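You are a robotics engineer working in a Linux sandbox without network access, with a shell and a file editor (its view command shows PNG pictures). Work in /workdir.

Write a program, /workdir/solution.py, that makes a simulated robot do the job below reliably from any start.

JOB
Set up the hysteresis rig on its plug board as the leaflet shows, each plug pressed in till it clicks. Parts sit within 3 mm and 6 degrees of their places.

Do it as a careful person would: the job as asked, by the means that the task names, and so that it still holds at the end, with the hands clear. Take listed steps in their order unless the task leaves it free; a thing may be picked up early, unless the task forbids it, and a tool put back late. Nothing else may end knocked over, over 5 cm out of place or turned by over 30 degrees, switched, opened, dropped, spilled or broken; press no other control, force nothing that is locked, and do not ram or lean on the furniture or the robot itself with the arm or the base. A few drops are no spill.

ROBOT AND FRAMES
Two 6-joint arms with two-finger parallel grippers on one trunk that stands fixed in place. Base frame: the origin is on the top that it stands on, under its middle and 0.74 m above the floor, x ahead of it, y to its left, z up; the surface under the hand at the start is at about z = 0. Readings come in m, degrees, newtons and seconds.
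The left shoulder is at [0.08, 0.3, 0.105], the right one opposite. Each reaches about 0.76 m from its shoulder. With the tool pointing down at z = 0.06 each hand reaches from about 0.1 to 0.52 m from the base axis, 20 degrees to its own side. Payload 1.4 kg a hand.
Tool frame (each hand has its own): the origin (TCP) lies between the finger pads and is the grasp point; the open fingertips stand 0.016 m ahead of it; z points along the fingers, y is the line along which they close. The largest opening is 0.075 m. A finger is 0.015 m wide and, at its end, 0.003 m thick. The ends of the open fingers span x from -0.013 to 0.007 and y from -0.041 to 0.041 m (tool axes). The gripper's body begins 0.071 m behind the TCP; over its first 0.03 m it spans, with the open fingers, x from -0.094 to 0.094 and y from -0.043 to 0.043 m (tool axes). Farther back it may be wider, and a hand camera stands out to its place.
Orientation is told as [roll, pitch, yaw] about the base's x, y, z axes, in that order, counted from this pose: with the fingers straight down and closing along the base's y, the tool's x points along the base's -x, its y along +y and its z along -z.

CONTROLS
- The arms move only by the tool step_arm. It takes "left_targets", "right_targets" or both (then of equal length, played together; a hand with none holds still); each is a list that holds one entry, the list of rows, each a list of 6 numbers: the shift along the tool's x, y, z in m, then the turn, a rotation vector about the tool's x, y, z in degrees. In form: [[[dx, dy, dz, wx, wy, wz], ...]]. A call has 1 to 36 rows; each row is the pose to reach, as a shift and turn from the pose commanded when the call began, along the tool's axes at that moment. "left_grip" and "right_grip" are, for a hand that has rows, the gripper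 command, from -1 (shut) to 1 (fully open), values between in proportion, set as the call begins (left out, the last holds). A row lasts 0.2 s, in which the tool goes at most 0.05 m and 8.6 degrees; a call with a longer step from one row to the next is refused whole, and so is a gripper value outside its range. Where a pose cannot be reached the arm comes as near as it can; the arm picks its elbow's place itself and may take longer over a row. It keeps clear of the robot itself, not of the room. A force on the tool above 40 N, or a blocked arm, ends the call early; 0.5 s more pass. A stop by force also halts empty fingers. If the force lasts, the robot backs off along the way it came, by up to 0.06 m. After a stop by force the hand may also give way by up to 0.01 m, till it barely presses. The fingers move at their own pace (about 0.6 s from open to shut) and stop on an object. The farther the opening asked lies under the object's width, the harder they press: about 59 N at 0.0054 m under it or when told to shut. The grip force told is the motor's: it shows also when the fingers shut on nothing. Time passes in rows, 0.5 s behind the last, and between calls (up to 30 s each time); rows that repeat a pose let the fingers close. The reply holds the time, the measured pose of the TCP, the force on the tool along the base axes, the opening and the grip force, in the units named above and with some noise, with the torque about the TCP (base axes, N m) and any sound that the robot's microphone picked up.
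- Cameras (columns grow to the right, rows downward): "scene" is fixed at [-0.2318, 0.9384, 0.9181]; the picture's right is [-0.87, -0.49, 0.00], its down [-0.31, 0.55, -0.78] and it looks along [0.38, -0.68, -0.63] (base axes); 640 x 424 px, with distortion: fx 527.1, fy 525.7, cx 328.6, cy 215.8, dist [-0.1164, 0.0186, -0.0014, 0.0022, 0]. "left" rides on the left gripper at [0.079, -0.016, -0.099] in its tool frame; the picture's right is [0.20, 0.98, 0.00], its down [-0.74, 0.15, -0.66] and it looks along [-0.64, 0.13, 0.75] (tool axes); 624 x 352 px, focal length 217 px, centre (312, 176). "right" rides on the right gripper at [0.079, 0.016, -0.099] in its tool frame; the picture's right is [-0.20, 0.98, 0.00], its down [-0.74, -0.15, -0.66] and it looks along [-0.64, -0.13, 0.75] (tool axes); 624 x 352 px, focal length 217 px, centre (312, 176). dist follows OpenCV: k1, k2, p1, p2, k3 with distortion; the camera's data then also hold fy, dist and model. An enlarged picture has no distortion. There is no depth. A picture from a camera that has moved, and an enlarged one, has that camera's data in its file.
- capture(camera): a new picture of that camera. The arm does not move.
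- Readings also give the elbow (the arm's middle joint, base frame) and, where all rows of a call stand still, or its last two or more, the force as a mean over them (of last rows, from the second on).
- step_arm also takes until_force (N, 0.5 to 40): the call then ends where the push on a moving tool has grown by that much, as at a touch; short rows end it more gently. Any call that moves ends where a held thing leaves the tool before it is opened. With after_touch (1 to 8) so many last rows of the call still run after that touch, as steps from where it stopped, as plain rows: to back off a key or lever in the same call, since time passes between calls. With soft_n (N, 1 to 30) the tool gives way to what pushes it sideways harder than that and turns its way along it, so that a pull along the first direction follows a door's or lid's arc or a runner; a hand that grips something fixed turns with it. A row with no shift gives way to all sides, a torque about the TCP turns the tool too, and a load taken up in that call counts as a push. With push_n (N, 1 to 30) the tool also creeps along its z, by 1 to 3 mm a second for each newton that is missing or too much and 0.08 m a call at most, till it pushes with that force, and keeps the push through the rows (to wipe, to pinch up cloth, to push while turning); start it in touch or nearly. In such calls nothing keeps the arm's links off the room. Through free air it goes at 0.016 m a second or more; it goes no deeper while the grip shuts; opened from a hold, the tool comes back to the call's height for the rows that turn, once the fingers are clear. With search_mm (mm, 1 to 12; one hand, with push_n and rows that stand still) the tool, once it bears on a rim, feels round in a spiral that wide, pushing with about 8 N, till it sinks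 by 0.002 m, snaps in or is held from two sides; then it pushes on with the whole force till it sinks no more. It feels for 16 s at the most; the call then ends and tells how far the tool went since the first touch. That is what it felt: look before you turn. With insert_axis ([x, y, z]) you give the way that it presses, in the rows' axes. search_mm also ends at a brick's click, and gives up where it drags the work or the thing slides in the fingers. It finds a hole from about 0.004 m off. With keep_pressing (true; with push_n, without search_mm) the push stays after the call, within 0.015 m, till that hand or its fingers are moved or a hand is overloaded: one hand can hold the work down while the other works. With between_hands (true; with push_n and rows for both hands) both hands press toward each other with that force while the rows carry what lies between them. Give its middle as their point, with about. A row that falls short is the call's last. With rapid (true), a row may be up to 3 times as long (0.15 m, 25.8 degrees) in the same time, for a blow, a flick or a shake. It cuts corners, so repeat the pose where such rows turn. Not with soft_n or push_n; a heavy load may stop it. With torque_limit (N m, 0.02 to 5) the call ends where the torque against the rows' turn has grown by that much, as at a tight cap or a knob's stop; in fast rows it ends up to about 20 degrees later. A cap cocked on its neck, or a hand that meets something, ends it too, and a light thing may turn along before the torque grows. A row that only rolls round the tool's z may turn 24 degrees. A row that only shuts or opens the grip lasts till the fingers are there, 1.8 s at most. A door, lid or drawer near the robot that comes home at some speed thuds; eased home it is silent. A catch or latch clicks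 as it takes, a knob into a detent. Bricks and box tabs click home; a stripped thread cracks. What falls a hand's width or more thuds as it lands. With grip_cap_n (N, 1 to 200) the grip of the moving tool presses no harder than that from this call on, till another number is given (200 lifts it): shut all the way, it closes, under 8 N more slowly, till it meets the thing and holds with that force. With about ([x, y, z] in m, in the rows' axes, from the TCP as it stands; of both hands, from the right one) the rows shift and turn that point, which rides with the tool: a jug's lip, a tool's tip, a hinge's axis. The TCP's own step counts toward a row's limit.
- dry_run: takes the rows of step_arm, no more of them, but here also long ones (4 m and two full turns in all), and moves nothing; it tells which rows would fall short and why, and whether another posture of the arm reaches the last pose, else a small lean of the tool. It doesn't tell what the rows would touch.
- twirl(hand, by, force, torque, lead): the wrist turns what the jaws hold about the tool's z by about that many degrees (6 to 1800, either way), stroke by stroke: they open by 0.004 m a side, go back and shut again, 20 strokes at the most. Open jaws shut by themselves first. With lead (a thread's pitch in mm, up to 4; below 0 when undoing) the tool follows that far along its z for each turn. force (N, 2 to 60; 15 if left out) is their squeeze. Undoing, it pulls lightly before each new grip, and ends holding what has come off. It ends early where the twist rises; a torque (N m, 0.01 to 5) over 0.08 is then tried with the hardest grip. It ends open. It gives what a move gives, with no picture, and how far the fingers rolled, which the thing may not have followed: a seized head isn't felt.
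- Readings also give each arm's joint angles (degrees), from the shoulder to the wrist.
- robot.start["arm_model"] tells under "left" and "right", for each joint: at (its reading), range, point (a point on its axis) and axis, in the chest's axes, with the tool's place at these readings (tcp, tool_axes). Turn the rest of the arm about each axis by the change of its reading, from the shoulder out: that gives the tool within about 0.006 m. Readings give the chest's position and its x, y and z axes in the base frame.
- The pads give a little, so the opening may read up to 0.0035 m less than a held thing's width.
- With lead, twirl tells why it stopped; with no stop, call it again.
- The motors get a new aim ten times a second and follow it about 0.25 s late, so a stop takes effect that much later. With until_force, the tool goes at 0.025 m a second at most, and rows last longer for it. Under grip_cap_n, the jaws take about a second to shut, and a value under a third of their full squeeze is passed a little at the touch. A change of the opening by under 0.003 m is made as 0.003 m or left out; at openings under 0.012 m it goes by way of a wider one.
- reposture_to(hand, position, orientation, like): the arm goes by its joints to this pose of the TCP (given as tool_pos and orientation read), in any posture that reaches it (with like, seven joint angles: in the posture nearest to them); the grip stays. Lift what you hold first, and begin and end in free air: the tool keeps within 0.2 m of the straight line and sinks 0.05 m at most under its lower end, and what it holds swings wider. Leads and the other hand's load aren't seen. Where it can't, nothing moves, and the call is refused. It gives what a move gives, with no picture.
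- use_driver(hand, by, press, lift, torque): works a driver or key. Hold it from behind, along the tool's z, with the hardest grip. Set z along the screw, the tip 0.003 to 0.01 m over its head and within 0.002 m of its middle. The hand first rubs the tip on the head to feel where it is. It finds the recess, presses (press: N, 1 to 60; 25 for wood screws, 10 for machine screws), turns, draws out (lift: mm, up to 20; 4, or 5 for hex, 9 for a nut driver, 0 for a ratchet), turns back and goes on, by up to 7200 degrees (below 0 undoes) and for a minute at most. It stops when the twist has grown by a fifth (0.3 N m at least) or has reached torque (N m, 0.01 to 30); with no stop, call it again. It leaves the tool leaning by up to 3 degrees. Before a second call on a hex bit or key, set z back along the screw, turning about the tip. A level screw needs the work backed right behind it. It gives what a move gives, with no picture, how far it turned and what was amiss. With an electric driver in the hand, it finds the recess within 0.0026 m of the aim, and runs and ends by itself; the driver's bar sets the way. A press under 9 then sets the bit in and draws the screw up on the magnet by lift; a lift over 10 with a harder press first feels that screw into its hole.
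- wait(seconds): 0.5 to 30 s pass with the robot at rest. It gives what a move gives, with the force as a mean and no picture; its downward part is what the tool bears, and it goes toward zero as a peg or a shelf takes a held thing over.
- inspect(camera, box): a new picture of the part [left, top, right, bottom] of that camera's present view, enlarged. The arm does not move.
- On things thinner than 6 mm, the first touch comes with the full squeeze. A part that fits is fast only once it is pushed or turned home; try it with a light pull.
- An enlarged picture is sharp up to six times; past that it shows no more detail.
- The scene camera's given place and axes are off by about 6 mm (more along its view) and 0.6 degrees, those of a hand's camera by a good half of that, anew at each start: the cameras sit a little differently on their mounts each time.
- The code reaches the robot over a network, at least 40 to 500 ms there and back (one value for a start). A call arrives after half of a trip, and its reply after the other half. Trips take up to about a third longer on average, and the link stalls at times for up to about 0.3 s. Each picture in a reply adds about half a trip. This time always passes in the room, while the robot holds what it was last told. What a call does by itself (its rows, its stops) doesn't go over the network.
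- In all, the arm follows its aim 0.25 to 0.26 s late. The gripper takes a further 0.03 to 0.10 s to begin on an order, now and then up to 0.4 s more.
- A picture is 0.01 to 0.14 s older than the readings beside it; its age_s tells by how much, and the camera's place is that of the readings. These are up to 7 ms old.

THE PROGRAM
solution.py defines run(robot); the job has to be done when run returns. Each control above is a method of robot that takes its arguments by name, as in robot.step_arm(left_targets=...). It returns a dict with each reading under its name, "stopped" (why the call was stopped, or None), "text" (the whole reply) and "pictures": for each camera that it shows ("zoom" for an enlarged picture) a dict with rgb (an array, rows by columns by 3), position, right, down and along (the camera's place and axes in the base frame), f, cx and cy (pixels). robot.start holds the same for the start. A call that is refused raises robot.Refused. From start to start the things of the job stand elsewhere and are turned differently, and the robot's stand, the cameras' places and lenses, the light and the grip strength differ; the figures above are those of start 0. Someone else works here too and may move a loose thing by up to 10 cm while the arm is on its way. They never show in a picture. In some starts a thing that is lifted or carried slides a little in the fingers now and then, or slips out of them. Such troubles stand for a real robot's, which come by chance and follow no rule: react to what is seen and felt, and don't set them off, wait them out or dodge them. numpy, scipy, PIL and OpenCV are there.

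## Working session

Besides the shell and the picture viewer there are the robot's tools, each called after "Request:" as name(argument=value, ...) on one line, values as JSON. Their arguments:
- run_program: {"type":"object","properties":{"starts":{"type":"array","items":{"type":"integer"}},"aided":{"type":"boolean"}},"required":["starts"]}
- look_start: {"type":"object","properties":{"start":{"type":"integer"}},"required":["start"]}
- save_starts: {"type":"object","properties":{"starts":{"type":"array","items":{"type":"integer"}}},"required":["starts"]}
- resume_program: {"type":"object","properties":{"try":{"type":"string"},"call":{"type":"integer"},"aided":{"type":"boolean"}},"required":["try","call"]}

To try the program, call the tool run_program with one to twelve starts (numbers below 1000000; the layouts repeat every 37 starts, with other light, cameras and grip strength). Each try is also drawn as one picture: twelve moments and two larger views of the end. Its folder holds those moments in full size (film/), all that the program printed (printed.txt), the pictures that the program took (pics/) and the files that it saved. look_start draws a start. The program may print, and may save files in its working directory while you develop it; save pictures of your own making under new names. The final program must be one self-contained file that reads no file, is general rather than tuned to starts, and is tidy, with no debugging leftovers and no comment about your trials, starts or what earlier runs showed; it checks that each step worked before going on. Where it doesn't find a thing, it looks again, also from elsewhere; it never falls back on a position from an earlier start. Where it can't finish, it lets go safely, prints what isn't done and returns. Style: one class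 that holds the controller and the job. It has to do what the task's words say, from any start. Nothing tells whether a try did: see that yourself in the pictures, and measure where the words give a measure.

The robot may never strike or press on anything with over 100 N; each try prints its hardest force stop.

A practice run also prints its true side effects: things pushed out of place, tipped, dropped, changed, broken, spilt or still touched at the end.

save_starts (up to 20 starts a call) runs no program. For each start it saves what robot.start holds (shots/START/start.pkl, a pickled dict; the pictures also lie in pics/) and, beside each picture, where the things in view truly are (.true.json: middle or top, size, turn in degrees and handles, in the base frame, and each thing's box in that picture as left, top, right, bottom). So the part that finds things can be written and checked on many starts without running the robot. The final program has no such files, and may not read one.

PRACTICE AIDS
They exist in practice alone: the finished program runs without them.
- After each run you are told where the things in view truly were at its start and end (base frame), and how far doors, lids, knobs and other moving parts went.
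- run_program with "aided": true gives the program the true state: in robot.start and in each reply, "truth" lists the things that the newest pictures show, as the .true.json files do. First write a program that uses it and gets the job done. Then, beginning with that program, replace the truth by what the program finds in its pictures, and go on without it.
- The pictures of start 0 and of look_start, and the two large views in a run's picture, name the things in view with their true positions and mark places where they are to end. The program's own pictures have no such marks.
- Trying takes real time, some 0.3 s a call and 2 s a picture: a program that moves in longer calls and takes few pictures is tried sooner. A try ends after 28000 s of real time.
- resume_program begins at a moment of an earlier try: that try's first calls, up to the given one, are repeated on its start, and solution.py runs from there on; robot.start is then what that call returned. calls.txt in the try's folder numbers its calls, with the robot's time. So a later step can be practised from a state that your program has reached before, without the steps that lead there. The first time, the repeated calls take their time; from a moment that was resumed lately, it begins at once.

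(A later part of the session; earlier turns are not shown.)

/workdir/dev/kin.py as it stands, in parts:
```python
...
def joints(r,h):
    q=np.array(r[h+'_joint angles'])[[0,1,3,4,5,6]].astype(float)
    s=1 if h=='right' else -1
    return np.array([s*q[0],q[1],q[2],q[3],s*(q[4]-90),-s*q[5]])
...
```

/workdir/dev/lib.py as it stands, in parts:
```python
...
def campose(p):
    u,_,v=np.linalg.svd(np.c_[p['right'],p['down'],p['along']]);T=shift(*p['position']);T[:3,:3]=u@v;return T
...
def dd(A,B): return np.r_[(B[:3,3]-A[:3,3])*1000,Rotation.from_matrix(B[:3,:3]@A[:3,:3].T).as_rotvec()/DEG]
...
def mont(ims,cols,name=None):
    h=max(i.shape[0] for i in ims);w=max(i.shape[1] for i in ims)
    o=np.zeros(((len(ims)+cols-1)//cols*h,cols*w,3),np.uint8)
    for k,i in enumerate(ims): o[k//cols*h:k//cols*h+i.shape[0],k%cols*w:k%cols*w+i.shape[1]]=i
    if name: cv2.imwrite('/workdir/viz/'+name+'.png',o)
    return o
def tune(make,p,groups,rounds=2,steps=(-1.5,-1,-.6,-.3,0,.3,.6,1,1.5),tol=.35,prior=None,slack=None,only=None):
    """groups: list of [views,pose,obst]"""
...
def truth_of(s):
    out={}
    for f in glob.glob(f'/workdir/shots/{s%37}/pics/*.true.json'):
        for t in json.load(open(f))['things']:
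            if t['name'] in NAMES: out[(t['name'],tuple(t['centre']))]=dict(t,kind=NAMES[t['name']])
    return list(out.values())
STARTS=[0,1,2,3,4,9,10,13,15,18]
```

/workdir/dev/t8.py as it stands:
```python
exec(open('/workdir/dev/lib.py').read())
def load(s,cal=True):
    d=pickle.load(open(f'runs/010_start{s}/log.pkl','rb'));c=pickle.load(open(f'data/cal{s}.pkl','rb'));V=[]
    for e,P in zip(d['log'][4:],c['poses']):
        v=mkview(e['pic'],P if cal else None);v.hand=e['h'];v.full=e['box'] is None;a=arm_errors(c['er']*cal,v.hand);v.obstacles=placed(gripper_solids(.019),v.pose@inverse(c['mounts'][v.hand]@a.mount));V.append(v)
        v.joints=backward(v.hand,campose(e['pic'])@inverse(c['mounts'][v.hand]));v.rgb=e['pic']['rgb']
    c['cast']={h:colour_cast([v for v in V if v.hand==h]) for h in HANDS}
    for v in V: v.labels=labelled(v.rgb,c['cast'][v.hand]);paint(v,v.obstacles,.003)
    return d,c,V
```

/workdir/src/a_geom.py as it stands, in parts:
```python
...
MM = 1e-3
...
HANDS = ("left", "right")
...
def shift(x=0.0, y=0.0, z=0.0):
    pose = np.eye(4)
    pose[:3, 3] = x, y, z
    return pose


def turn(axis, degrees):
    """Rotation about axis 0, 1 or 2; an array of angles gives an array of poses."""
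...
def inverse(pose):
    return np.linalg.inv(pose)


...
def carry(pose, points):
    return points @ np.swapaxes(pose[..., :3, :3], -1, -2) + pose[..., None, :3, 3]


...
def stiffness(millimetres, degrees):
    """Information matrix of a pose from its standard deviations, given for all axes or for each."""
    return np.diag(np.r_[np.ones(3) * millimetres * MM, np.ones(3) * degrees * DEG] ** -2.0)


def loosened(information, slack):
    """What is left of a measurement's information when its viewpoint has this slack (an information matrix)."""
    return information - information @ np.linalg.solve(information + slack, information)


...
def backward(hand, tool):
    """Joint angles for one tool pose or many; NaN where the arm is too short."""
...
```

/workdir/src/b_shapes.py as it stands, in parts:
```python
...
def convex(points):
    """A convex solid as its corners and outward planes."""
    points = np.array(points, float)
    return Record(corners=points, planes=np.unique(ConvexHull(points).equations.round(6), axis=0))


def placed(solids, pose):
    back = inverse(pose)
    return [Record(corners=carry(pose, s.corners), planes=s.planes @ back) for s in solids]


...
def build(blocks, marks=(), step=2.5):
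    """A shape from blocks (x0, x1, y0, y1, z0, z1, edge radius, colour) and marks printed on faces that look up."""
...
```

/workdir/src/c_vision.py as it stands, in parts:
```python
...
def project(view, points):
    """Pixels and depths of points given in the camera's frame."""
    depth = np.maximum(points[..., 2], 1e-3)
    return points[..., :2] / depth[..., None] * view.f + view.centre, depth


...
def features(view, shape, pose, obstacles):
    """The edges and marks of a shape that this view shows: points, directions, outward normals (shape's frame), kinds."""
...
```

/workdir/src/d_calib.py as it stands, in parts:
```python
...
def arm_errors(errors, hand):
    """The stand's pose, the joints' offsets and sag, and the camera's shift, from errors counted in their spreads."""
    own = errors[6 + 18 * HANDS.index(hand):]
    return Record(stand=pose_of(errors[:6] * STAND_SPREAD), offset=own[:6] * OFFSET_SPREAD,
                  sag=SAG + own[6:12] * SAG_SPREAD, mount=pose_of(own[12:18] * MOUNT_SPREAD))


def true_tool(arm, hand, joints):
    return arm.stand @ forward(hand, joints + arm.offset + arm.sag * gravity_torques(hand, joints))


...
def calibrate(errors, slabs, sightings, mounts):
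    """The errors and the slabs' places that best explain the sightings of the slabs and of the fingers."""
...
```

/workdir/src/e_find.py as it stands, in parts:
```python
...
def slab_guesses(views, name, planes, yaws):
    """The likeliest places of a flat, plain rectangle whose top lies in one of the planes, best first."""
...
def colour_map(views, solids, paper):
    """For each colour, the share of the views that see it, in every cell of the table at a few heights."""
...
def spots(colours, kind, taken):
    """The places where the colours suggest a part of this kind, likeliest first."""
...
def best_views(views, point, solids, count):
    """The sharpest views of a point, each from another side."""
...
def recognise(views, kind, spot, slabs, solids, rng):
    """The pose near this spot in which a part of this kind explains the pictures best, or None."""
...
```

```bash
cd /workdir; cat > dev/t11.py <<'EOF'
exec(open('/workdir/dev/t8.py').read())
rng=np.random.default_rng(0)
for s in ([int(a) for a in sys.argv[1:]] or STARTS):
    d,c,V=load(s);sl=c['slabs'];t0=time.time();tr=truth_of(s)
    if 'tray' not in sl: sl['tray']=fit(V,SHAPES['tray'],[p for p in slab_guesses(V[2::3],'tray',[shift(z=.008)],range(0,180,6))[:2] if p[1,3]>0][0],stiffness(20,5),(15,8,4,2,1)).pose
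    sol={n:placed(SHAPES[n].solids,sl[n]) for n in sl};solids=sum(sol.values(),[])
    for k in range(0,54,3):
        F=[(fit(V[k:k+3],SHAPES[n],sl[n],stiffness(1.5,.25),(3,2,1)),n) for n in('board','block','tray')]
        f,n=max(F,key=lambda x:x[0].count*x[0].score)
        for v in V[k:k+3]: v.pose=sl[n]@inverse(f.pose)@v.pose
    cm=colour_map(V,solids,sol['board'][:1]+sol['leaflet']);t1=time.time();things=[];tries=0
    for kind in('red','blue','core','yoke','orange','yellow','green','white','link'):
        res=[];n=5 if kind=='link' else 1
        taken=solids+sum((placed(SHAPES[t.kind].solids,t.pose) for t in things),[])
        for spot in spots(cm,kind,taken)[:n+4]:
            if any(np.linalg.norm(carry(r.pose,SHAPES[kind].middle[None])[0,:2]-spot[:2])<.02 for r in res if r.merit>.4): continue
            f=recognise(V,kind,spot,sl,taken,rng);tries+=1
            if f: f.kind=kind;res.append(f)
            if sum(r.merit>.5 for r in res)>=n: break
        res.sort(key=lambda r:-r.merit);things+=res[:n]
        if len(res)>n: print('   rejected',kind,[round(r.merit,2) for r in res[n:]])
    tb=[t for t in tr if t['kind']=='board'][0];G=shift(*tb['centre'][:2])@turn(2,tb['yaw'])@inverse(sl['board'])
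    print(s,round(t1-t0,1),round(time.time()-t1,1),tries)
    out=[]
    for t in things:
        P=G@t.pose;m=carry(P,(SHAPES[t.kind].middle-[0,0,.007*(t.kind in SOCKETS)])[None])[0]
        q=min((x for x in tr if x['kind']==t.kind),key=lambda x:np.linalg.norm(m-x['centre']));e=(m-q['centre'])*1000;tl=np.degrees(np.arccos(P[2,2]))
        bad=abs(e[:2]).max()>7 or abs(e[2])>3 or abs(tl-q['tilt'])>5
        out.append(f"{t.kind}:{t.merit:.2f}"+(f" BAD{e.round()} {tl:.0f}/{q['tilt']}" if bad else ''))
    print('  ',' '.join(out))
    pickle.dump(dict(things=things,poses=[v.pose for v in V],slabs=sl),open(f'data/th{s}.pkl','wb'))
EOF
(python dev/t11.py 0 1 2 3 4 > /tmp/a & python dev/t11.py 9 10 13 15 18 > /tmp/b; wait); cat /tmp/a /tmp/b
```

```text
   rejected blue [np.float64(0.22), np.float64(0.2), np.float64(0.17), np.float64(0.16)]
   rejected core [np.float64(-0.02), np.float64(-0.06), np.float64(-0.17), np.float64(-0.27)]
   rejected yoke [np.float64(0.1), np.float64(0.0), np.float64(-0.07), np.float64(-0.18)]
   rejected orange [np.float64(0.11), np.float64(0.08), np.float64(0.03), np.float64(0.02)]
   rejected yellow [np.float64(0.35), np.float64(0.11), np.float64(0.11), np.float64(0.1)]
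   rejected white [np.float64(0.36), np.float64(0.26), np.float64(-0.23), np.float64(-0.51)]
   rejected link [np.float64(0.0), np.float64(-0.02), np.float64(-0.02), np.float64(-0.12)]
0 3.6 53.5 41
   red:0.37 blue:0.27 BAD[-0.  2.  4.] 88/0 core:0.46 yoke:0.20 orange:0.16 BAD[ 98. 373.   5.] 67/90 yellow:0.36 green:0.24 BAD[ 5.  1. 10.] 88/0 white:0.44 link:0.32 BAD[123. 227. -11.] 107/0 link:0.26 link:0.16 BAD[ 46. 195.   2.] 88/0 link:0.16 BAD[  6. -13.  -2.] 91/90 link:0.03 BAD[ 6.  2. 10.] 88/0
   rejected blue [np.float64(0.13), np.float64(0.11), np.float64(0.11), np.float64(0.11)]
   rejected core [np.float64(0.0), np.float64(-0.03), np.float64(-0.06), np.float64(-0.27)]
   rejected yoke [np.float64(0.37), np.float64(0.36), np.float64(-0.15), np.float64(-0.23)]
   rejected orange [np.float64(0.12), np.float64(0.11), np.float64(0.01)]
   rejected yellow [np.float64(0.15), np.float64(0.13), np.float64(0.09), np.float64(0.06)]
   rejected green [np.float64(0.07)]
   rejected link [np.float64(0.05), np.float64(-0.0), np.float64(-0.05), np.float64(-0.11)]
1 2.9 48.2 37
   red:0.33 BAD[-1. -0. -2.] 179/0 blue:0.18 BAD[-2. -0.  2.] 110/15 core:0.12 BAD[ 129. -452.  -26.] 92/0 yoke:0.41 orange:0.15 BAD[  5. 554.   8.] 83/90 yellow:0.17 BAD[ -13. -205.   -3.] 23/0 green:0.09 BAD[-2.  9. 15.] 170/90 white:0.57 link:0.25 BAD[10. -5.  2.] 97/90 link:0.20 BAD[-79. 453.  19.] 90/90 link:0.16 BAD[ 69. 176.  10.] 87/90 link:0.10 BAD[-41. 433.  19.] 124/90 link:0.08 BAD[ 6. -1.  9.] 84/0
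   rejected blue [np.float64(0.19)]
   rejected core [np.float64(-0.0)]
   rejected yoke [np.float64(0.19), np.float64(-0.09), np.float64(-0.13), np.float64(-0.13)]
   rejected orange [np.float64(0.33), np.float64(0.31), np.float64(0.25)]
   rejected yellow [np.float64(0.16), np.float64(0.14), np.float64(0.12), np.float64(0.12)]
   rejected green [np.float64(0.14)]
   rejected white [np.float64(0.18), np.float64(-0.01), np.float64(-0.21), np.float64(-0.55)]
   rejected link [np.float64(0.14), np.float64(0.06), np.float64(-0.0)]
2 3.7 48.6 35
   red:0.49 BAD[ 1.  0. -0.] 178/0 blue:0.52 core:0.57 yoke:0.32 BAD[1. 1. 3.] 15/15 orange:0.49 yellow:0.18 BAD[ -50. -262.  -15.] 87/0 green:0.36 white:0.23 BAD[257. 324.  13.] 84/90 link:0.25 BAD[ 31. 499.  21.] 168/90 link:0.21 BAD[-1. 14. -2.] 91/90 link:0.20 BAD[-7.  4. 11.] 113/90 link:0.17 BAD[ 33. 499.   4.] 4/90 link:0.16 BAD[-1. -2. -3.] 84/90
   rejected blue [np.float64(0.15), np.float64(0.15), np.float64(0.14), np.float64(0.14)]
   rejected core [np.float64(0.06), np.float64(-0.03), np.float64(-0.12), np.float64(-0.19)]
   rejected yoke [np.float64(0.46), np.float64(0.06), np.float64(0.02), np.float64(-0.11)]
   rejected orange [np.float64(0.28), np.float64(0.12), np.float64(-0.12)]
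   rejected green [np.float64(-0.03)]
   rejected link [np.float64(-0.04), np.float64(-0.07), np.float64(-0.07), np.float64(-0.14)]
3 5.6 48.5 34
   red:0.65 blue:0.34 BAD[ 5.  1. -0.] 164/13 core:0.46 yoke:0.47 orange:0.36 BAD[-120.  624.   10.] 83/90 yellow:0.51 green:-0.02 BAD[-7. -1. 11.] 74/0 white:0.52 link:0.25 link:0.24 BAD[-195.  584.   -4.] 44/0 link:0.15 BAD[ -4. -10.   5.] 91/90 link:0.15 BAD[ 0. -3. -3.] 90/90 link:-0.03 BAD[145. 446.   2.] 119/0
   rejected blue [np.float64(0.23), np.float64(0.19), np.float64(0.17), np.float64(0.11)]
   rejected core [np.float64(0.48), np.float64(0.01), np.float64(-0.05), np.float64(-0.09)]
   rejected yoke [np.float64(0.12), np.float64(0.01), np.float64(0.01), np.float64(-0.0)]
   rejected orange [np.float64(0.13), np.float64(0.1), np.float64(-0.08), np.float64(-0.17)]
   rejected yellow [np.float64(0.12), np.float64(0.11), np.float64(0.08), np.float64(-0.02)]
   rejected green [np.float64(0.07)]
   rejected white [np.float64(0.05), np.float64(0.04), np.float64(-0.15), np.float64(-0.34)]
   rejected link [np.float64(0.07), np.float64(0.06), np.float64(0.01), np.float64(-0.03)]
4 3.3 62.8 42
   red:0.45 blue:0.23 BAD[-126.  237.    5.] 84/0 core:0.50 yoke:0.32 orange:0.24 BAD[-67. 483.   4.] 89/56 yellow:0.17 BAD[  84. -359.    7.] 72/90 green:0.10 BAD[-5. -1. 10.] 89/0 white:0.30 link:0.25 BAD[9. 2. 4.] 91/42 link:0.22 BAD[-44. 480.   3.] 13/42 link:0.16 BAD[252. 136.  11.] 119/42 link:0.11 BAD[-11.   6.   1.] 88/4 link:0.10 BAD[143. 157.  12.] 88/42
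   rejected blue [np.float64(0.21), np.float64(0.19), np.float64(-0.0), np.float64(-0.25)]
   rejected core [np.float64(0.1), np.float64(-0.02), np.float64(-0.12), np.float64(-0.33)]
   rejected yoke [np.float64(0.15), np.float64(-0.1), np.float64(-0.13), np.float64(-0.16)]
   rejected orange [np.float64(0.05), np.float64(0.05), np.float64(0.02), np.float64(-0.02)]
   rejected yellow [np.float64(0.1), np.float64(0.07), np.float64(-0.01), np.float64(-0.06)]
   rejected white [np.float64(0.06), np.float64(-0.04), np.float64(-0.33), np.float64(-0.33)]
   rejected link [np.float64(-0.01), np.float64(-0.03), np.float64(-0.11), np.float64(-0.14)]
9 3.3 52.8 41
   red:0.21 BAD[-0.  1. -1.] 12/18 blue:0.26 BAD[-11. 164.   7.] 110/17 core:0.32 yoke:0.30 orange:0.10 BAD[188. 397.   3.] 90/56 yellow:0.13 BAD[  71. -343.    2.] 76/90 green:-0.05 white:0.18 BAD[262. 452.  15.] 34/90 link:0.39 BAD[152. -27.  -6.] 66/0 link:0.21 link:0.21 link:0.11 BAD[ -1. -10.  10.] 86/90 link:0.09 BAD[ 78. 573.  -8.] 81/0
   rejected blue [np.float64(0.19), np.float64(0.18), np.float64(0.16), np.float64(0.16)]
   rejected core [np.float64(0.01), np.float64(-0.05), np.float64(-0.1), np.float64(-0.17)]
   rejected yoke [np.float64(0.4), np.float64(-0.03)]
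   rejected yellow [np.float64(0.38), np.float64(0.16), np.float64(0.13), np.float64(0.12)]
   rejected link [np.float64(0.12), np.float64(0.1), np.float64(0.09), np.float64(0.03)]
10 2.7 34.9 31
   red:0.39 blue:0.35 BAD[0. 1. 2.] 178/0 core:0.24 yoke:0.54 orange:0.58 yellow:0.38 green:0.13 BAD[-1.  6. 13.] 169/62 white:0.57 link:0.33 link:0.29 BAD[-213.  -52.   -7.] 3/0 link:0.22 link:0.13 BAD[-48. 497.  -5.] 7/0 link:0.13 BAD[-56. 480.  -7.] 8/0
   rejected blue [np.float64(0.17), np.float64(0.17), np.float64(0.17), np.float64(0.13)]
   rejected core [np.float64(0.03), np.float64(0.03), np.float64(-0.03), np.float64(-0.03)]
   rejected yoke [np.float64(0.17), np.float64(0.07), np.float64(-0.05), np.float64(-0.09)]
   rejected orange [np.float64(0.37), np.float64(0.06), np.float64(0.06)]
   rejected yellow [np.float64(0.17), np.float64(0.16), np.float64(0.13), np.float64(0.08)]
   rejected green [np.float64(0.03)]
   rejected link [np.float64(0.02), np.float64(-0.03), np.float64(-0.12), np.float64(-0.15)]
13 4.2 48.7 38
   red:0.47 BAD[ 1. -1. -1.] 179/0 blue:0.41 BAD[-1. -1. -0.] 164/16 core:0.48 yoke:0.41 orange:0.49 yellow:0.19 BAD[ -53. -130.    6.] 54/90 green:0.06 BAD[-1.  8. 11.] 170/90 white:0.52 link:0.24 BAD[-4.  4.  4.] 92/55 link:0.24 BAD[5. 7. 5.] 88/55 link:0.20 BAD[ 89. 219.  20.] 86/55 link:0.15 BAD[-79. 486.  20.] 167/55 link:0.06 BAD[-10.   1.  12.] 94/0
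   rejected blue [np.float64(0.17), np.float64(0.17), np.float64(0.17), np.float64(0.15)]
   rejected core [np.float64(0.02), np.float64(-0.02), np.float64(-0.04), np.float64(-0.06)]
   rejected yoke [np.float64(0.04), np.float64(-0.02), np.float64(-0.07), np.float64(-0.09)]
   rejected orange [np.float64(0.05), np.float64(-0.14), np.float64(-0.21)]
   rejected yellow [np.float64(0.15), np.float64(0.13), np.float64(0.13), np.float64(-0.02)]
   rejected white [np.float64(0.42), np.float64(0.27), np.float64(0.23)]
   rejected link [np.float64(0.03), np.float64(-0.02), np.float64(-0.11), np.float64(-0.38)]
15 5.2 53.9 40
   red:0.47 BAD[-1.  1.  0.] 166/13 blue:0.18 BAD[-116.  297.   -4.] 81/0 core:0.10 BAD[ -87. -201.   53.] 72/90 yoke:0.11 BAD[106. 180.  -6.] 2/0 orange:0.13 BAD[-4.  1. 14.] 88/90 yellow:0.16 BAD[-88. -91.  12.] 8/90 green:0.17 BAD[5. 3. 8.] 97/55 white:0.48 BAD[308. -49.  -9.] 90/0 link:0.17 BAD[ 3. -8. 11.] 61/90 link:0.15 BAD[-14. 446.  10.] 113/0 link:0.09 BAD[ 71. 678. -18.] 88/0 link:0.06 BAD[ 14. 491.  -9.] 12/0 link:0.03 BAD[-11. 450.  -7.] 28/0
   rejected blue [np.float64(0.2), np.float64(0.19), np.float64(0.18), np.float64(0.14)]
   rejected core [np.float64(0.42), np.float64(0.06), np.float64(-0.12), np.float64(-0.24)]
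   rejected yoke [np.float64(0.06), np.float64(0.02), np.float64(-0.05), np.float64(-0.12)]
   rejected yellow [np.float64(0.14), np.float64(0.12), np.float64(0.1), np.float64(0.06)]
   rejected green [np.float64(0.14)]
   rejected white [np.float64(0.25), np.float64(0.25), np.float64(0.21), np.float64(0.11)]
   rejected link [np.float64(-0.06), np.float64(-0.07), np.float64(-0.14), np.float64(-0.18)]
18 5.5 52.7 38
   red:0.32 BAD[ 3. -2.  0.] 166/15 blue:0.24 BAD[  3. 347.  -4.] 87/0 core:0.44 yoke:0.34 orange:0.53 yellow:0.32 BAD[-2.  0. 13.] 180/0 green:0.19 BAD[-3.  4.  0.] 86/50 white:0.31 BAD[9. 3. 3.] 87/48 link:0.23 BAD[ 46. 211.  11.] 176/90 link:0.09 BAD[  2. -12.   0.] 86/90 link:0.06 BAD[-5. -1. 11.] 95/90 link:0.05 BAD[-53. 170.  19.] 88/90 link:-0.02 BAD[ 27. -12.  -1.] 84/90
```

```bash
cd /workdir
cat >> dev/t8.py <<'EOF'
def load2(s):
    d,c,V=load(s);t=pickle.load(open(f'data/th{s}.pkl','rb'))
    for v,P in zip(V,t['poses']): v.obstacles=placed(v.obstacles,P@inverse(v.pose));v.pose=P
    sl=t['slabs'];tr=truth_of(s);tb=[x for x in tr if x['kind']=='board'][0]
    return V,sl,t['things'],tr,sl['board']@inverse(shift(*tb['centre'][:2])@turn(2,tb['yaw']))
def crop(v,items,P,mm=45,size=260,obst=(),gamma=.7):
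    px,d=project(v,carry(inverse(v.pose),P[None]));k=size/2/(mm*MM*v.f/d[0])
    A=np.array([[k,0,size/2-k*px[0,0]],[0,k,size/2-k*px[0,1]]])
    im=cv2.warpAffine((255*(v.image[...,::-1]/255.)**gamma).astype('u1'),A,(size,size),flags=cv2.INTER_CUBIC)
    for sh,T in items:
        f=features(v,sh,T,list(obst)+v.obstacles);q=project(v,carry(inverse(v.pose)@T,f.point))[0]*k+A[:,2]
        for p,kk in zip(q,f.kind): cv2.circle(im,tuple(np.round(p*16).astype(int)),14,[(255,0,255),(255,255,0),(0,255,0),(0,0,255)][int(kk)],-1,cv2.LINE_AA,4)
    return im
EOF
cat > dev/v5.py <<'EOF'
exec(open('/workdir/dev/t8.py').read())
V,sl,th,tr,G=load2(3);solids=sum((placed(SHAPES[n].solids,sl[n]) for n in sl),[]);ims=[]
for t in [t for t in tr if t['tilt']==0 and t['kind'] not in sl][:7]:
    k=t['kind'];sh=SHAPES[k];P=G@shift(*t['centre'])@turn(2,t['yaw'])@shift(*-(sh.middle-[0,0,.007*(k in SOCKETS)]));m=carry(P,sh.middle[None])[0]
    W=best_views(V,m,solids,6);f=fit(W,sh,P,stiffness(4,8),(4,2.5,1.5,1.2),solids,stiffness(.7,.3));print(k,len(W),round(f.score,2),f.count,dd(P,f.pose))
    ims+=([crop(v,[(sh,f.pose)],m,60 if k in('core','yoke') else 35,obst=solids) for v in W]+[np.zeros((9,9,3),'u1')]*6)[:6]
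mont(ims,6,'a')
EOF
python dev/v5.py
```

```text
core 6 0.54 1061.6 [ 3.31  0.51 -1.55  0.44 -0.25 -0.85]
red 6 0.65 926.8000000000002 [ 1.72 -0.03  0.85 -0.69  1.12 -0.75]
yoke 6 0.6 1054.0000000000002 [ 2.71  1.17 -0.63  0.42  0.18 -0.04]
white 6 0.59 446.0 [-1.11 -0.77 -0.92 -0.44 -0.95 -0.25]
yellow 6 0.6 435.20000000000005 [-1.72 -0.07 -2.06 -0.6   0.41 -0.14]
green 6 0.3 316.80000000000007 [-0.65  0.1  -7.89  1.98  0.42  1.9 ]
link 6 0.28 345.20000000000005 [ 1.84 -4.72 -6.19 -7.01 -3.71  3.13]
```

View /workdir/viz/a.png

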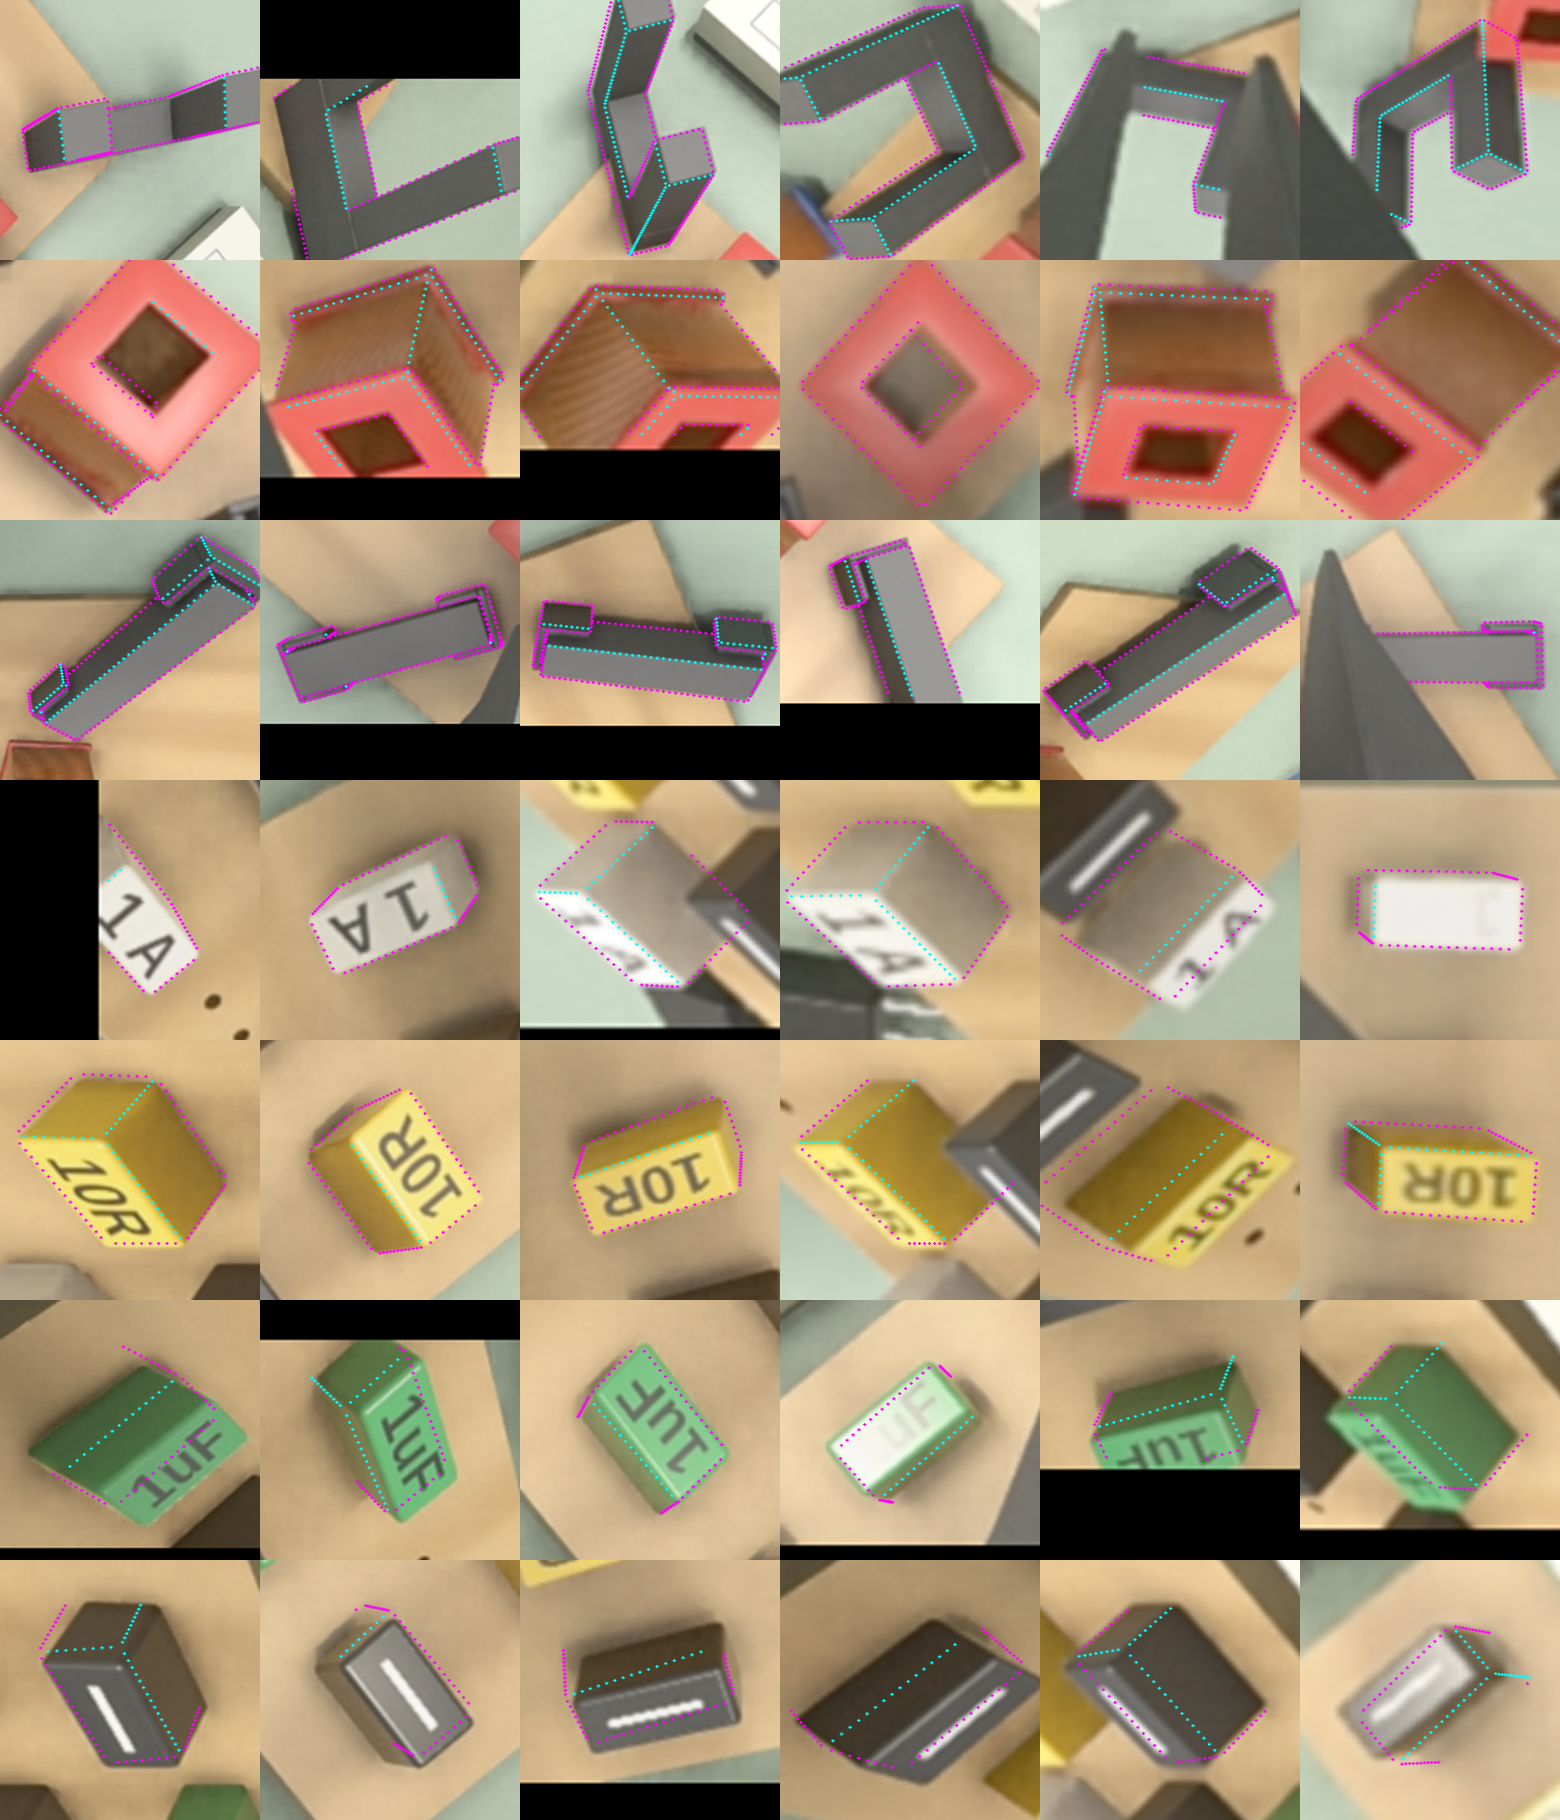

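```bash
cd /workdir; cat > dev/t12.py <<'EOF'
exec(open('/workdir/dev/t8.py').read())
s=int(sys.argv[1]);d,c,V=load(s);sl=c['slabs'];L=d['log'][4:]
for k in range(27,54,3):
    print('shot',k//3,V[k].joints.round(),'cam moved',dd(campose(L[k]['pic']),campose(L[k+2]['pic'])).round(1), 'vs reading',dd(L[k]['T']@c['mounts']['right'],campose(L[k]['pic'])).round(1))
    for j in range(3):
        o=[]
        for n in('board','block'):
            f=fit([V[k+j]],SHAPES[n],sl[n],stiffness(4,.3),(6,4,2,1,1))
            if f.count>60: o.append(f"{n} {dd(sl[n],f.pose).round(1)} {f.score:.2f}")
        if o:print('     ',j,*o)
EOF
python dev/t12.py 3
```

```text
shot 9 [-35.  -9.  94.  80. -17.   7.] cam moved [ 0.  0.  0.  0.  0. -0.] vs reading [-1.1 -0.4 -0.8  0.   0.   0. ]
      1 block [-0.3  0.3  0.3  0.2 -0.1  0.1] 0.57
      2 block [-0.3  0.2  0.4  0.  -0.1  0.1] 0.68
shot 10 [ -7. -16.  95.  77.  14.  78.] cam moved [ 0.  0.  0.  0. -0. -0.] vs reading [-1.9 -0.2 -0.7  0.1  0.   0. ]
      1 block [ 0.2  1.  -1.3  0.3 -0.1  0. ] 0.55
      2 board [-1.  -0.6  1.8  0.2  0.   0.1] 0.91 block [ 0.2  0.9 -1.1  0.3 -0.2 -0. ] 0.62
shot 11 [ 2. 12. 81. 73. 36. 99.] cam moved [-0.1  0.   0.   0.   0.  -0. ] vs reading [-1.6 -0.3 -1.   0.   0.1  0.1]
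      2 block [ 0.1 -0.2 -0.   0.1  0.   0.1] 0.72
shot 12 [ 43.  -8. 103.  79.  21. 106.] cam moved [0. 0. 0. 0. 0. 0.] vs reading [-1.5 -1.2 -0.7  0.1  0.1  0. ]
      0 board [ 1.1 -0.4  1.   0.  -0.  -0.1] 0.94
      1 board [ 1.2 -0.4  0.5  0.  -0.1 -0.1] 0.89 block [-1.2 -2.7 -4.2  0.1 -0.1 -0.1] 0.56
      2 board [ 1.1 -0.4  1.   0.1 -0.  -0.1] 0.92 block [-0.9 -2.5 -3.7  0.2 -0.1 -0.2] 0.62
shot 13 [ 51. -13. 101.  77.  -6. -31.] cam moved [ 0.  0.  0.  0. -0. -0.] vs reading [-1.4 -0.6 -0.5  0.1  0.1  0. ]
      0 board [ 0.   0.4  0.7  0.1 -0.2 -0. ] 0.92 block [ 0.7  0.1 -1.4 -0.1 -0.2 -0.1] 0.49
      1 board [-0.1 -0.1  0.8 -0.  -0.1 -0.1] 0.89
      2 board [ 0.2  0.2  0.2  0.1 -0.  -0. ] 0.80 block [ 0.4  0.5 -0.9  0.  -0.1 -0.1] 0.61
shot 14 [ 30. -31. 128.  26.  44. -93.] cam moved [0. 0. 0. 0. 0. 0.] vs reading [-1.5 -0.8 -0.6  0.1  0.1  0. ]
      0 board [ 0.7 -4.7  0.3  0.   0.  -0.1] 0.87 block [-4.6  6.3  7.6 -0.4 -0.2 -0.4] 0.32
      2 board [ 0.6 -4.7  0.4 -0.   0.  -0.1] 0.91 block [-0.7 -1.6  1.3 -0.6 -0.1 -0.2] 0.32
shot 15 [ 49.   0.  87.  78.  11. -88.] cam moved [0. 0. 0. 0. 0. 0.] vs reading [-1.3 -0.7 -0.4  0.1  0.   0. ]
      0 board [-0.3 -0.2  0.5  0.1 -0.1  0.1] 0.94 block [ 4.6 -2.  -2.  -0.2 -0.   0.1] 0.43
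      1 board [ 0.1 -0.4 -0.5  0.1 -0.1  0.1] 0.92
      2 board [-0.  -0.5 -0.1 -0.  -0.   0.1] 0.88 block [ 0.2 -0.7 -0.9 -0.2 -0.1 -0.1] 0.50
shot 16 [-37.   5.  87.  83. -44. -83.] cam moved [ 0.   0.1  0.1 -0.  -0.   0. ] vs reading [-0.9 -1.5 -0.7  0.1  0.1  0.1]
      0 board [ 0.1 -0.8  0.7  0.1 -0.  -0. ] 0.90 block [-0.4 -0.3  0.1  0.   0.  -0. ] 0.67
      2 board [ 0.1 -0.7  0.6  0.   0.1  0. ] 0.88 block [-0.3 -0.3  0.5  0.  -0.1 -0. ] 0.64
shot 17 [ -0.   8. 107.  80. -39. -34.] cam moved [ 0.1 -0.3  0.  -0.  -0.  -0. ] vs reading [-0.9 -0.9 -0.8  0.  -0.  -0. ]
      1 board [-0.3 -0.2  0.4  0.  -0.   0.1] 0.92
      2 board [-0.2 -0.7  0.6  0.  -0.   0. ] 0.92 block [-0.2 -0.5 -0.4 -0.  -0.1 -0. ] 0.84
```

```bash
cd /workdir; cat > dev/t13.py <<'EOF'
exec(open('/workdir/dev/t8.py').read())
import copy
for s in STARTS:
    d,c,V=load(s);sl={n:c['slabs'][n] for n in('board','block','tray') if n in c['slabs']};L=d['log'][4:];S=[]
    for k in range(0,54,3):
        for n in sl:
            f=fit(V[k:k+3],SHAPES[n],sl[n],stiffness(5,.7),(8,5,3,2,1,1))
            if f.count>40 and f.score>.45: S.append(Record(hand=V[k].hand,name=n,joints=V[k].joints,jr=backward(V[k].hand,L[k]['T']),k=k//3,seen=inverse(V[k].pose)@f.pose,H=f.information,score=f.score,count=f.count))
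    off={h:np.mean([dd(e['T']@c['mounts'][h],campose(e['pic'])) for e in L if e['h']==h],0)[:3] for h in HANDS}
    pickle.dump((S,sl,c['mounts'],c['er']),open(f'data/sg{s}.pkl','wb'));print(s,off)
EOF
python dev/t13.py; cat > dev/t14.py <<'EOF'
exec(open('/workdir/dev/lib.py').read())
for use,key in ((('board',),'joints'),(('board',),'jr'),(('board','block','tray'),'joints'),(('board','block','tray'),'jr')):
  R={};big=[]
  for s in STARTS:
    S,sl,mounts,er=pickle.load(open(f'data/sg{s}.pkl','rb'))
    for x in S: x.root=np.linalg.cholesky(loosened(x.H,stiffness(.6,.12))+np.eye(6)).T;x.joints=getattr(x,key)
    er,sl2,m=calibrate(er*0,{n:sl[n] for n in use if n in sl},[x for x in S if x.name in use],mounts)
    for x in S:
        if x.name not in sl2 or x.count<150: continue
        a=arm_errors(er,x.hand);e=dd(sl2[x.name],true_tool(a,x.hand,x.joints)@mounts[x.hand]@a.mount@x.seen);R.setdefault(x.name,[]).append(e)
        if x.name=='board' and abs(e[:3]).max()>2.5: big.append((s,x.k,e[:3].round().tolist()))
  print(use,key)
  for n in R: print('   ',n,len(R[n]),np.median(np.abs(R[n]),0),np.percentile(np.abs(R[n]),90,axis=0),np.median(R[n],0)[2].round(2))
  print('   ',big[:12])
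EOF
python dev/t14.py
```

```text
0 {'left': array([ 0.43, -0.35,  0.33]), 'right': array([-1.26,  0.2 , -0.61])}
1 {'left': array([0.04, 0.1 , 0.28]), 'right': array([ 0.34,  1.11, -0.13])}
2 {'left': array([ 0.41, -0.62,  0.39]), 'right': array([-1.57,  0.7 , -0.83])}
3 {'left': array([ 0.75, -0.06,  0.52]), 'right': array([-1.34, -0.76, -0.67])}
4 {'left': array([0.79, 0.  , 0.57]), 'right': array([-0.83, -1.19, -0.47])}
9 {'left': array([0.54, 0.25, 0.4 ]), 'right': array([-0.41, -1.04, -0.27])}
10 {'left': array([0.39, 0.67, 0.45]), 'right': array([ 0.69, -0.71,  0.02])}
13 {'left': array([-0.03, -0.01,  0.26]), 'right': array([ 0.06,  1.42, -0.24])}
15 {'left': array([ 0.09, -0.34,  0.2 ]), 'right': array([-0.56,  0.84, -0.43])}
18 {'left': array([ 0.46, -0.55,  0.45]), 'right': array([-1.44,  0.63, -0.78])}
('board',) joints
    board 122 [0.45 0.47 0.28 0.06 0.12 0.07] [1.07 1.15 1.06 0.28 0.27 0.18] 0.01
    [(1, 1, [1.0, -6.0, -3.0]), (1, 17, [1.0, 2.0, -4.0]), (3, 1, [2.0, -9.0, -7.0]), (4, 1, [1.0, -5.0, -2.0]), (9, 0, [4.0, -2.0, -3.0]), (9, 5, [0.0, 3.0, -0.0]), (10, 10, [1.0, 4.0, -3.0]), (18, 1, [3.0, -5.0, -3.0]), (18, 13, [-3.0, 1.0, 1.0])]
('board',) jr
    board 122 [0.43 0.49 0.27 0.06 0.12 0.07] [1.16 1.11 0.9  0.26 0.26 0.19] -0.02
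    [(1, 1, [1.0, -6.0, -3.0]), (1, 17, [1.0, 2.0, -4.0]), (3, 1, [1.0, -9.0, -7.0]), (4, 1, [2.0, -5.0, -3.0]), (9, 0, [4.0, -3.0, -4.0]), (10, 10, [1.0, 4.0, -3.0]), (18, 1, [3.0, -5.0, -3.0])]
('board', 'block', 'tray') joints
    tray 66 [0.87 1.61 2.05 0.25 0.23 0.13] [3.04 5.54 4.47 0.8  0.6  0.41] -1.99
    board 122 [0.68 0.58 0.8  0.12 0.14 0.07] [1.59 1.69 1.81 0.3  0.33 0.18] 0.61
    block 91 [0.49 0.81 0.69 0.15 0.18 0.09] [4.5  3.33 4.88 0.66 0.6  0.28] -0.33
    [(1, 1, [1.0, -4.0, -1.0]), (1, 17, [2.0, 2.0, -4.0]), (3, 1, [2.0, -6.0, -5.0]), (3, 4, [-3.0, -1.0, 2.0]), (3, 14, [1.0, -3.0, -0.0]), (4, 1, [1.0, -3.0, -1.0]), (9, 0, [4.0, -1.0, -3.0]), (9, 5, [1.0, 4.0, 1.0]), (10, 1, [-0.0, 3.0, 1.0]), (18, 1, [3.0, -3.0, -2.0]), (18, 13, [-3.0, 1.0, 1.0])]
('board', 'block', 'tray') jr
    tray 66 [0.74 1.64 2.17 0.26 0.23 0.14] [3.11 5.62 4.41 0.8  0.6  0.46] -2.11
    board 122 [0.63 0.57 0.75 0.12 0.13 0.07] [1.51 1.94 1.81 0.29 0.35 0.2 ] 0.62
    block 91 [0.53 0.74 0.71 0.13 0.18 0.1 ] [4.75 3.01 4.83 0.71 0.56 0.28] -0.26
    [(1, 1, [1.0, -4.0, -2.0]), (1, 17, [1.0, 2.0, -4.0]), (3, 1, [1.0, -6.0, -5.0]), (3, 4, [-3.0, -1.0, 2.0]), (3, 14, [0.0, -3.0, -0.0]), (4, 1, [1.0, -3.0, -2.0]), (9, 0, [3.0, -2.0, -4.0]), (9, 5, [1.0, 3.0, 1.0]), (10, 10, [1.0, 3.0, -2.0]), (18, 1, [2.0, -3.0, -1.0]), (18, 13, [-3.0, 1.0, 2.0])]
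```

```bash
cd /workdir; cat > dev/t15.py <<'EOF'
exec(open('/workdir/dev/t8.py').read())
# views whose pose is fixed by the board
def aligned(s):
    d,c,V=load(s);S,sl,mounts,er=pickle.load(open(f'data/sg{s}.pkl','rb'));W=[]
    for x in S:
        if x.name=='board' and x.count>250 and x.score>.8:
            for v in V[3*x.k:3*x.k+3]:
                P=sl['board']@inverse(x.seen);v.obstacles=placed(v.obstacles,P@inverse(v.pose));v.pose=P;W.append(v)
    tr=truth_of(s);tb=[x for x in tr if x['kind']=='board'][0]
    return W,sl,tr,sl['board']@inverse(shift(*tb['centre'][:2])@turn(2,tb['yaw']))
if __name__=='__main__':
  G={'block':[],'tray':[]}
  for s in (0,2,3,4,10,18):
    W,sl,tr,g=aligned(s)
    ob=[convex((g@np.r_[t['centre'],1])[:3]+CORNERS*([.05,.05,.036] if t['kind'] in('core','yoke') else [.028,.028,.025] if t['kind'] in('red','blue') else [.021,.021,.024])) for t in tr if t['kind'] not in('board','block','tray','leaflet')]+placed(SHAPES['board'].solids[:1],sl['board'])
    for n in G: G[n].append([W,sl[n],ob])
  tune(lambda a,b,h,r,z0:build([(-a,a,-b,b,z0-9,h,r,'wood')],step=5),dict(a=85,b=105,h=8,r=1,z0=9),G['tray'],rounds=3,prior=stiffness([20,20,.01],[.001,.001,5]),tol=.5)
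  tune(lambda a,b,h,r,z0,hr,hy:build([(-a,a,-b,b,z0-9,h,r,'wood')],[m for x,y in BLOCK_SOCKETS for e in(-hy,hy) for m in dot(x,y+e,h,hr)],step=5),dict(a=85,b=105,h=20,r=1,z0=9,hr=2.3,hy=9.5),G['block'],rounds=3,prior=stiffness([20,20,.01],[.001,.001,5]),tol=.5)
  for n in G: print(n,[dd(g[1],fit(g[0],SHAPES[n],g[1],stiffness(5,1),(3,2,1),g[2]).pose)[2:5] for g in G[n]])
EOF
time python dev/t15.py
```

```text
{'a': 85, 'b': 104.7, 'h': 6.5, 'r': 0.7, 'z0': 9.3} 0.614
{'a': 85, 'b': 104.4, 'h': 6.8, 'r': 0.7, 'z0': 9.3} 0.696
{'a': 85, 'b': 104.4, 'h': 6.8, 'r': 0.7, 'z0': 9.3} 0.695
{'a': 85.3, 'b': 105.3, 'h': 20, 'r': 1.3, 'z0': 9, 'hr': 2.3, 'hy': 9.5} 0.796
{'a': 85.3, 'b': 105.3, 'h': 20, 'r': 1.3, 'z0': 9, 'hr': 2.3, 'hy': 9.5} 0.798
{'a': 85.3, 'b': 105.3, 'h': 20, 'r': 1.3, 'z0': 9, 'hr': 2.3, 'hy': 9.5} 0.799
block [array([ 0.23, -0.18,  0.04]), array([-0.19,  0.08, -0.03]), array([-0.24, -0.  ,  0.07]), array([ 0.03, -0.05,  0.09]), array([-0.23, -0.01,  0.13]), array([-0.11,  0.01,  0.17])]
tray [array([-2.29,  0.67,  1.22]), array([-1.35, -0.42,  0.25]), array([-2.48, -2.13, -0.07]), array([ 6.93,  5.3 , -1.21]), array([-1.5 , -0.95, -0.53]), array([-1.4 , -0.72,  0.23])]
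real	1m34.322s
user	1m32.645s
sys	0m0.926s
```

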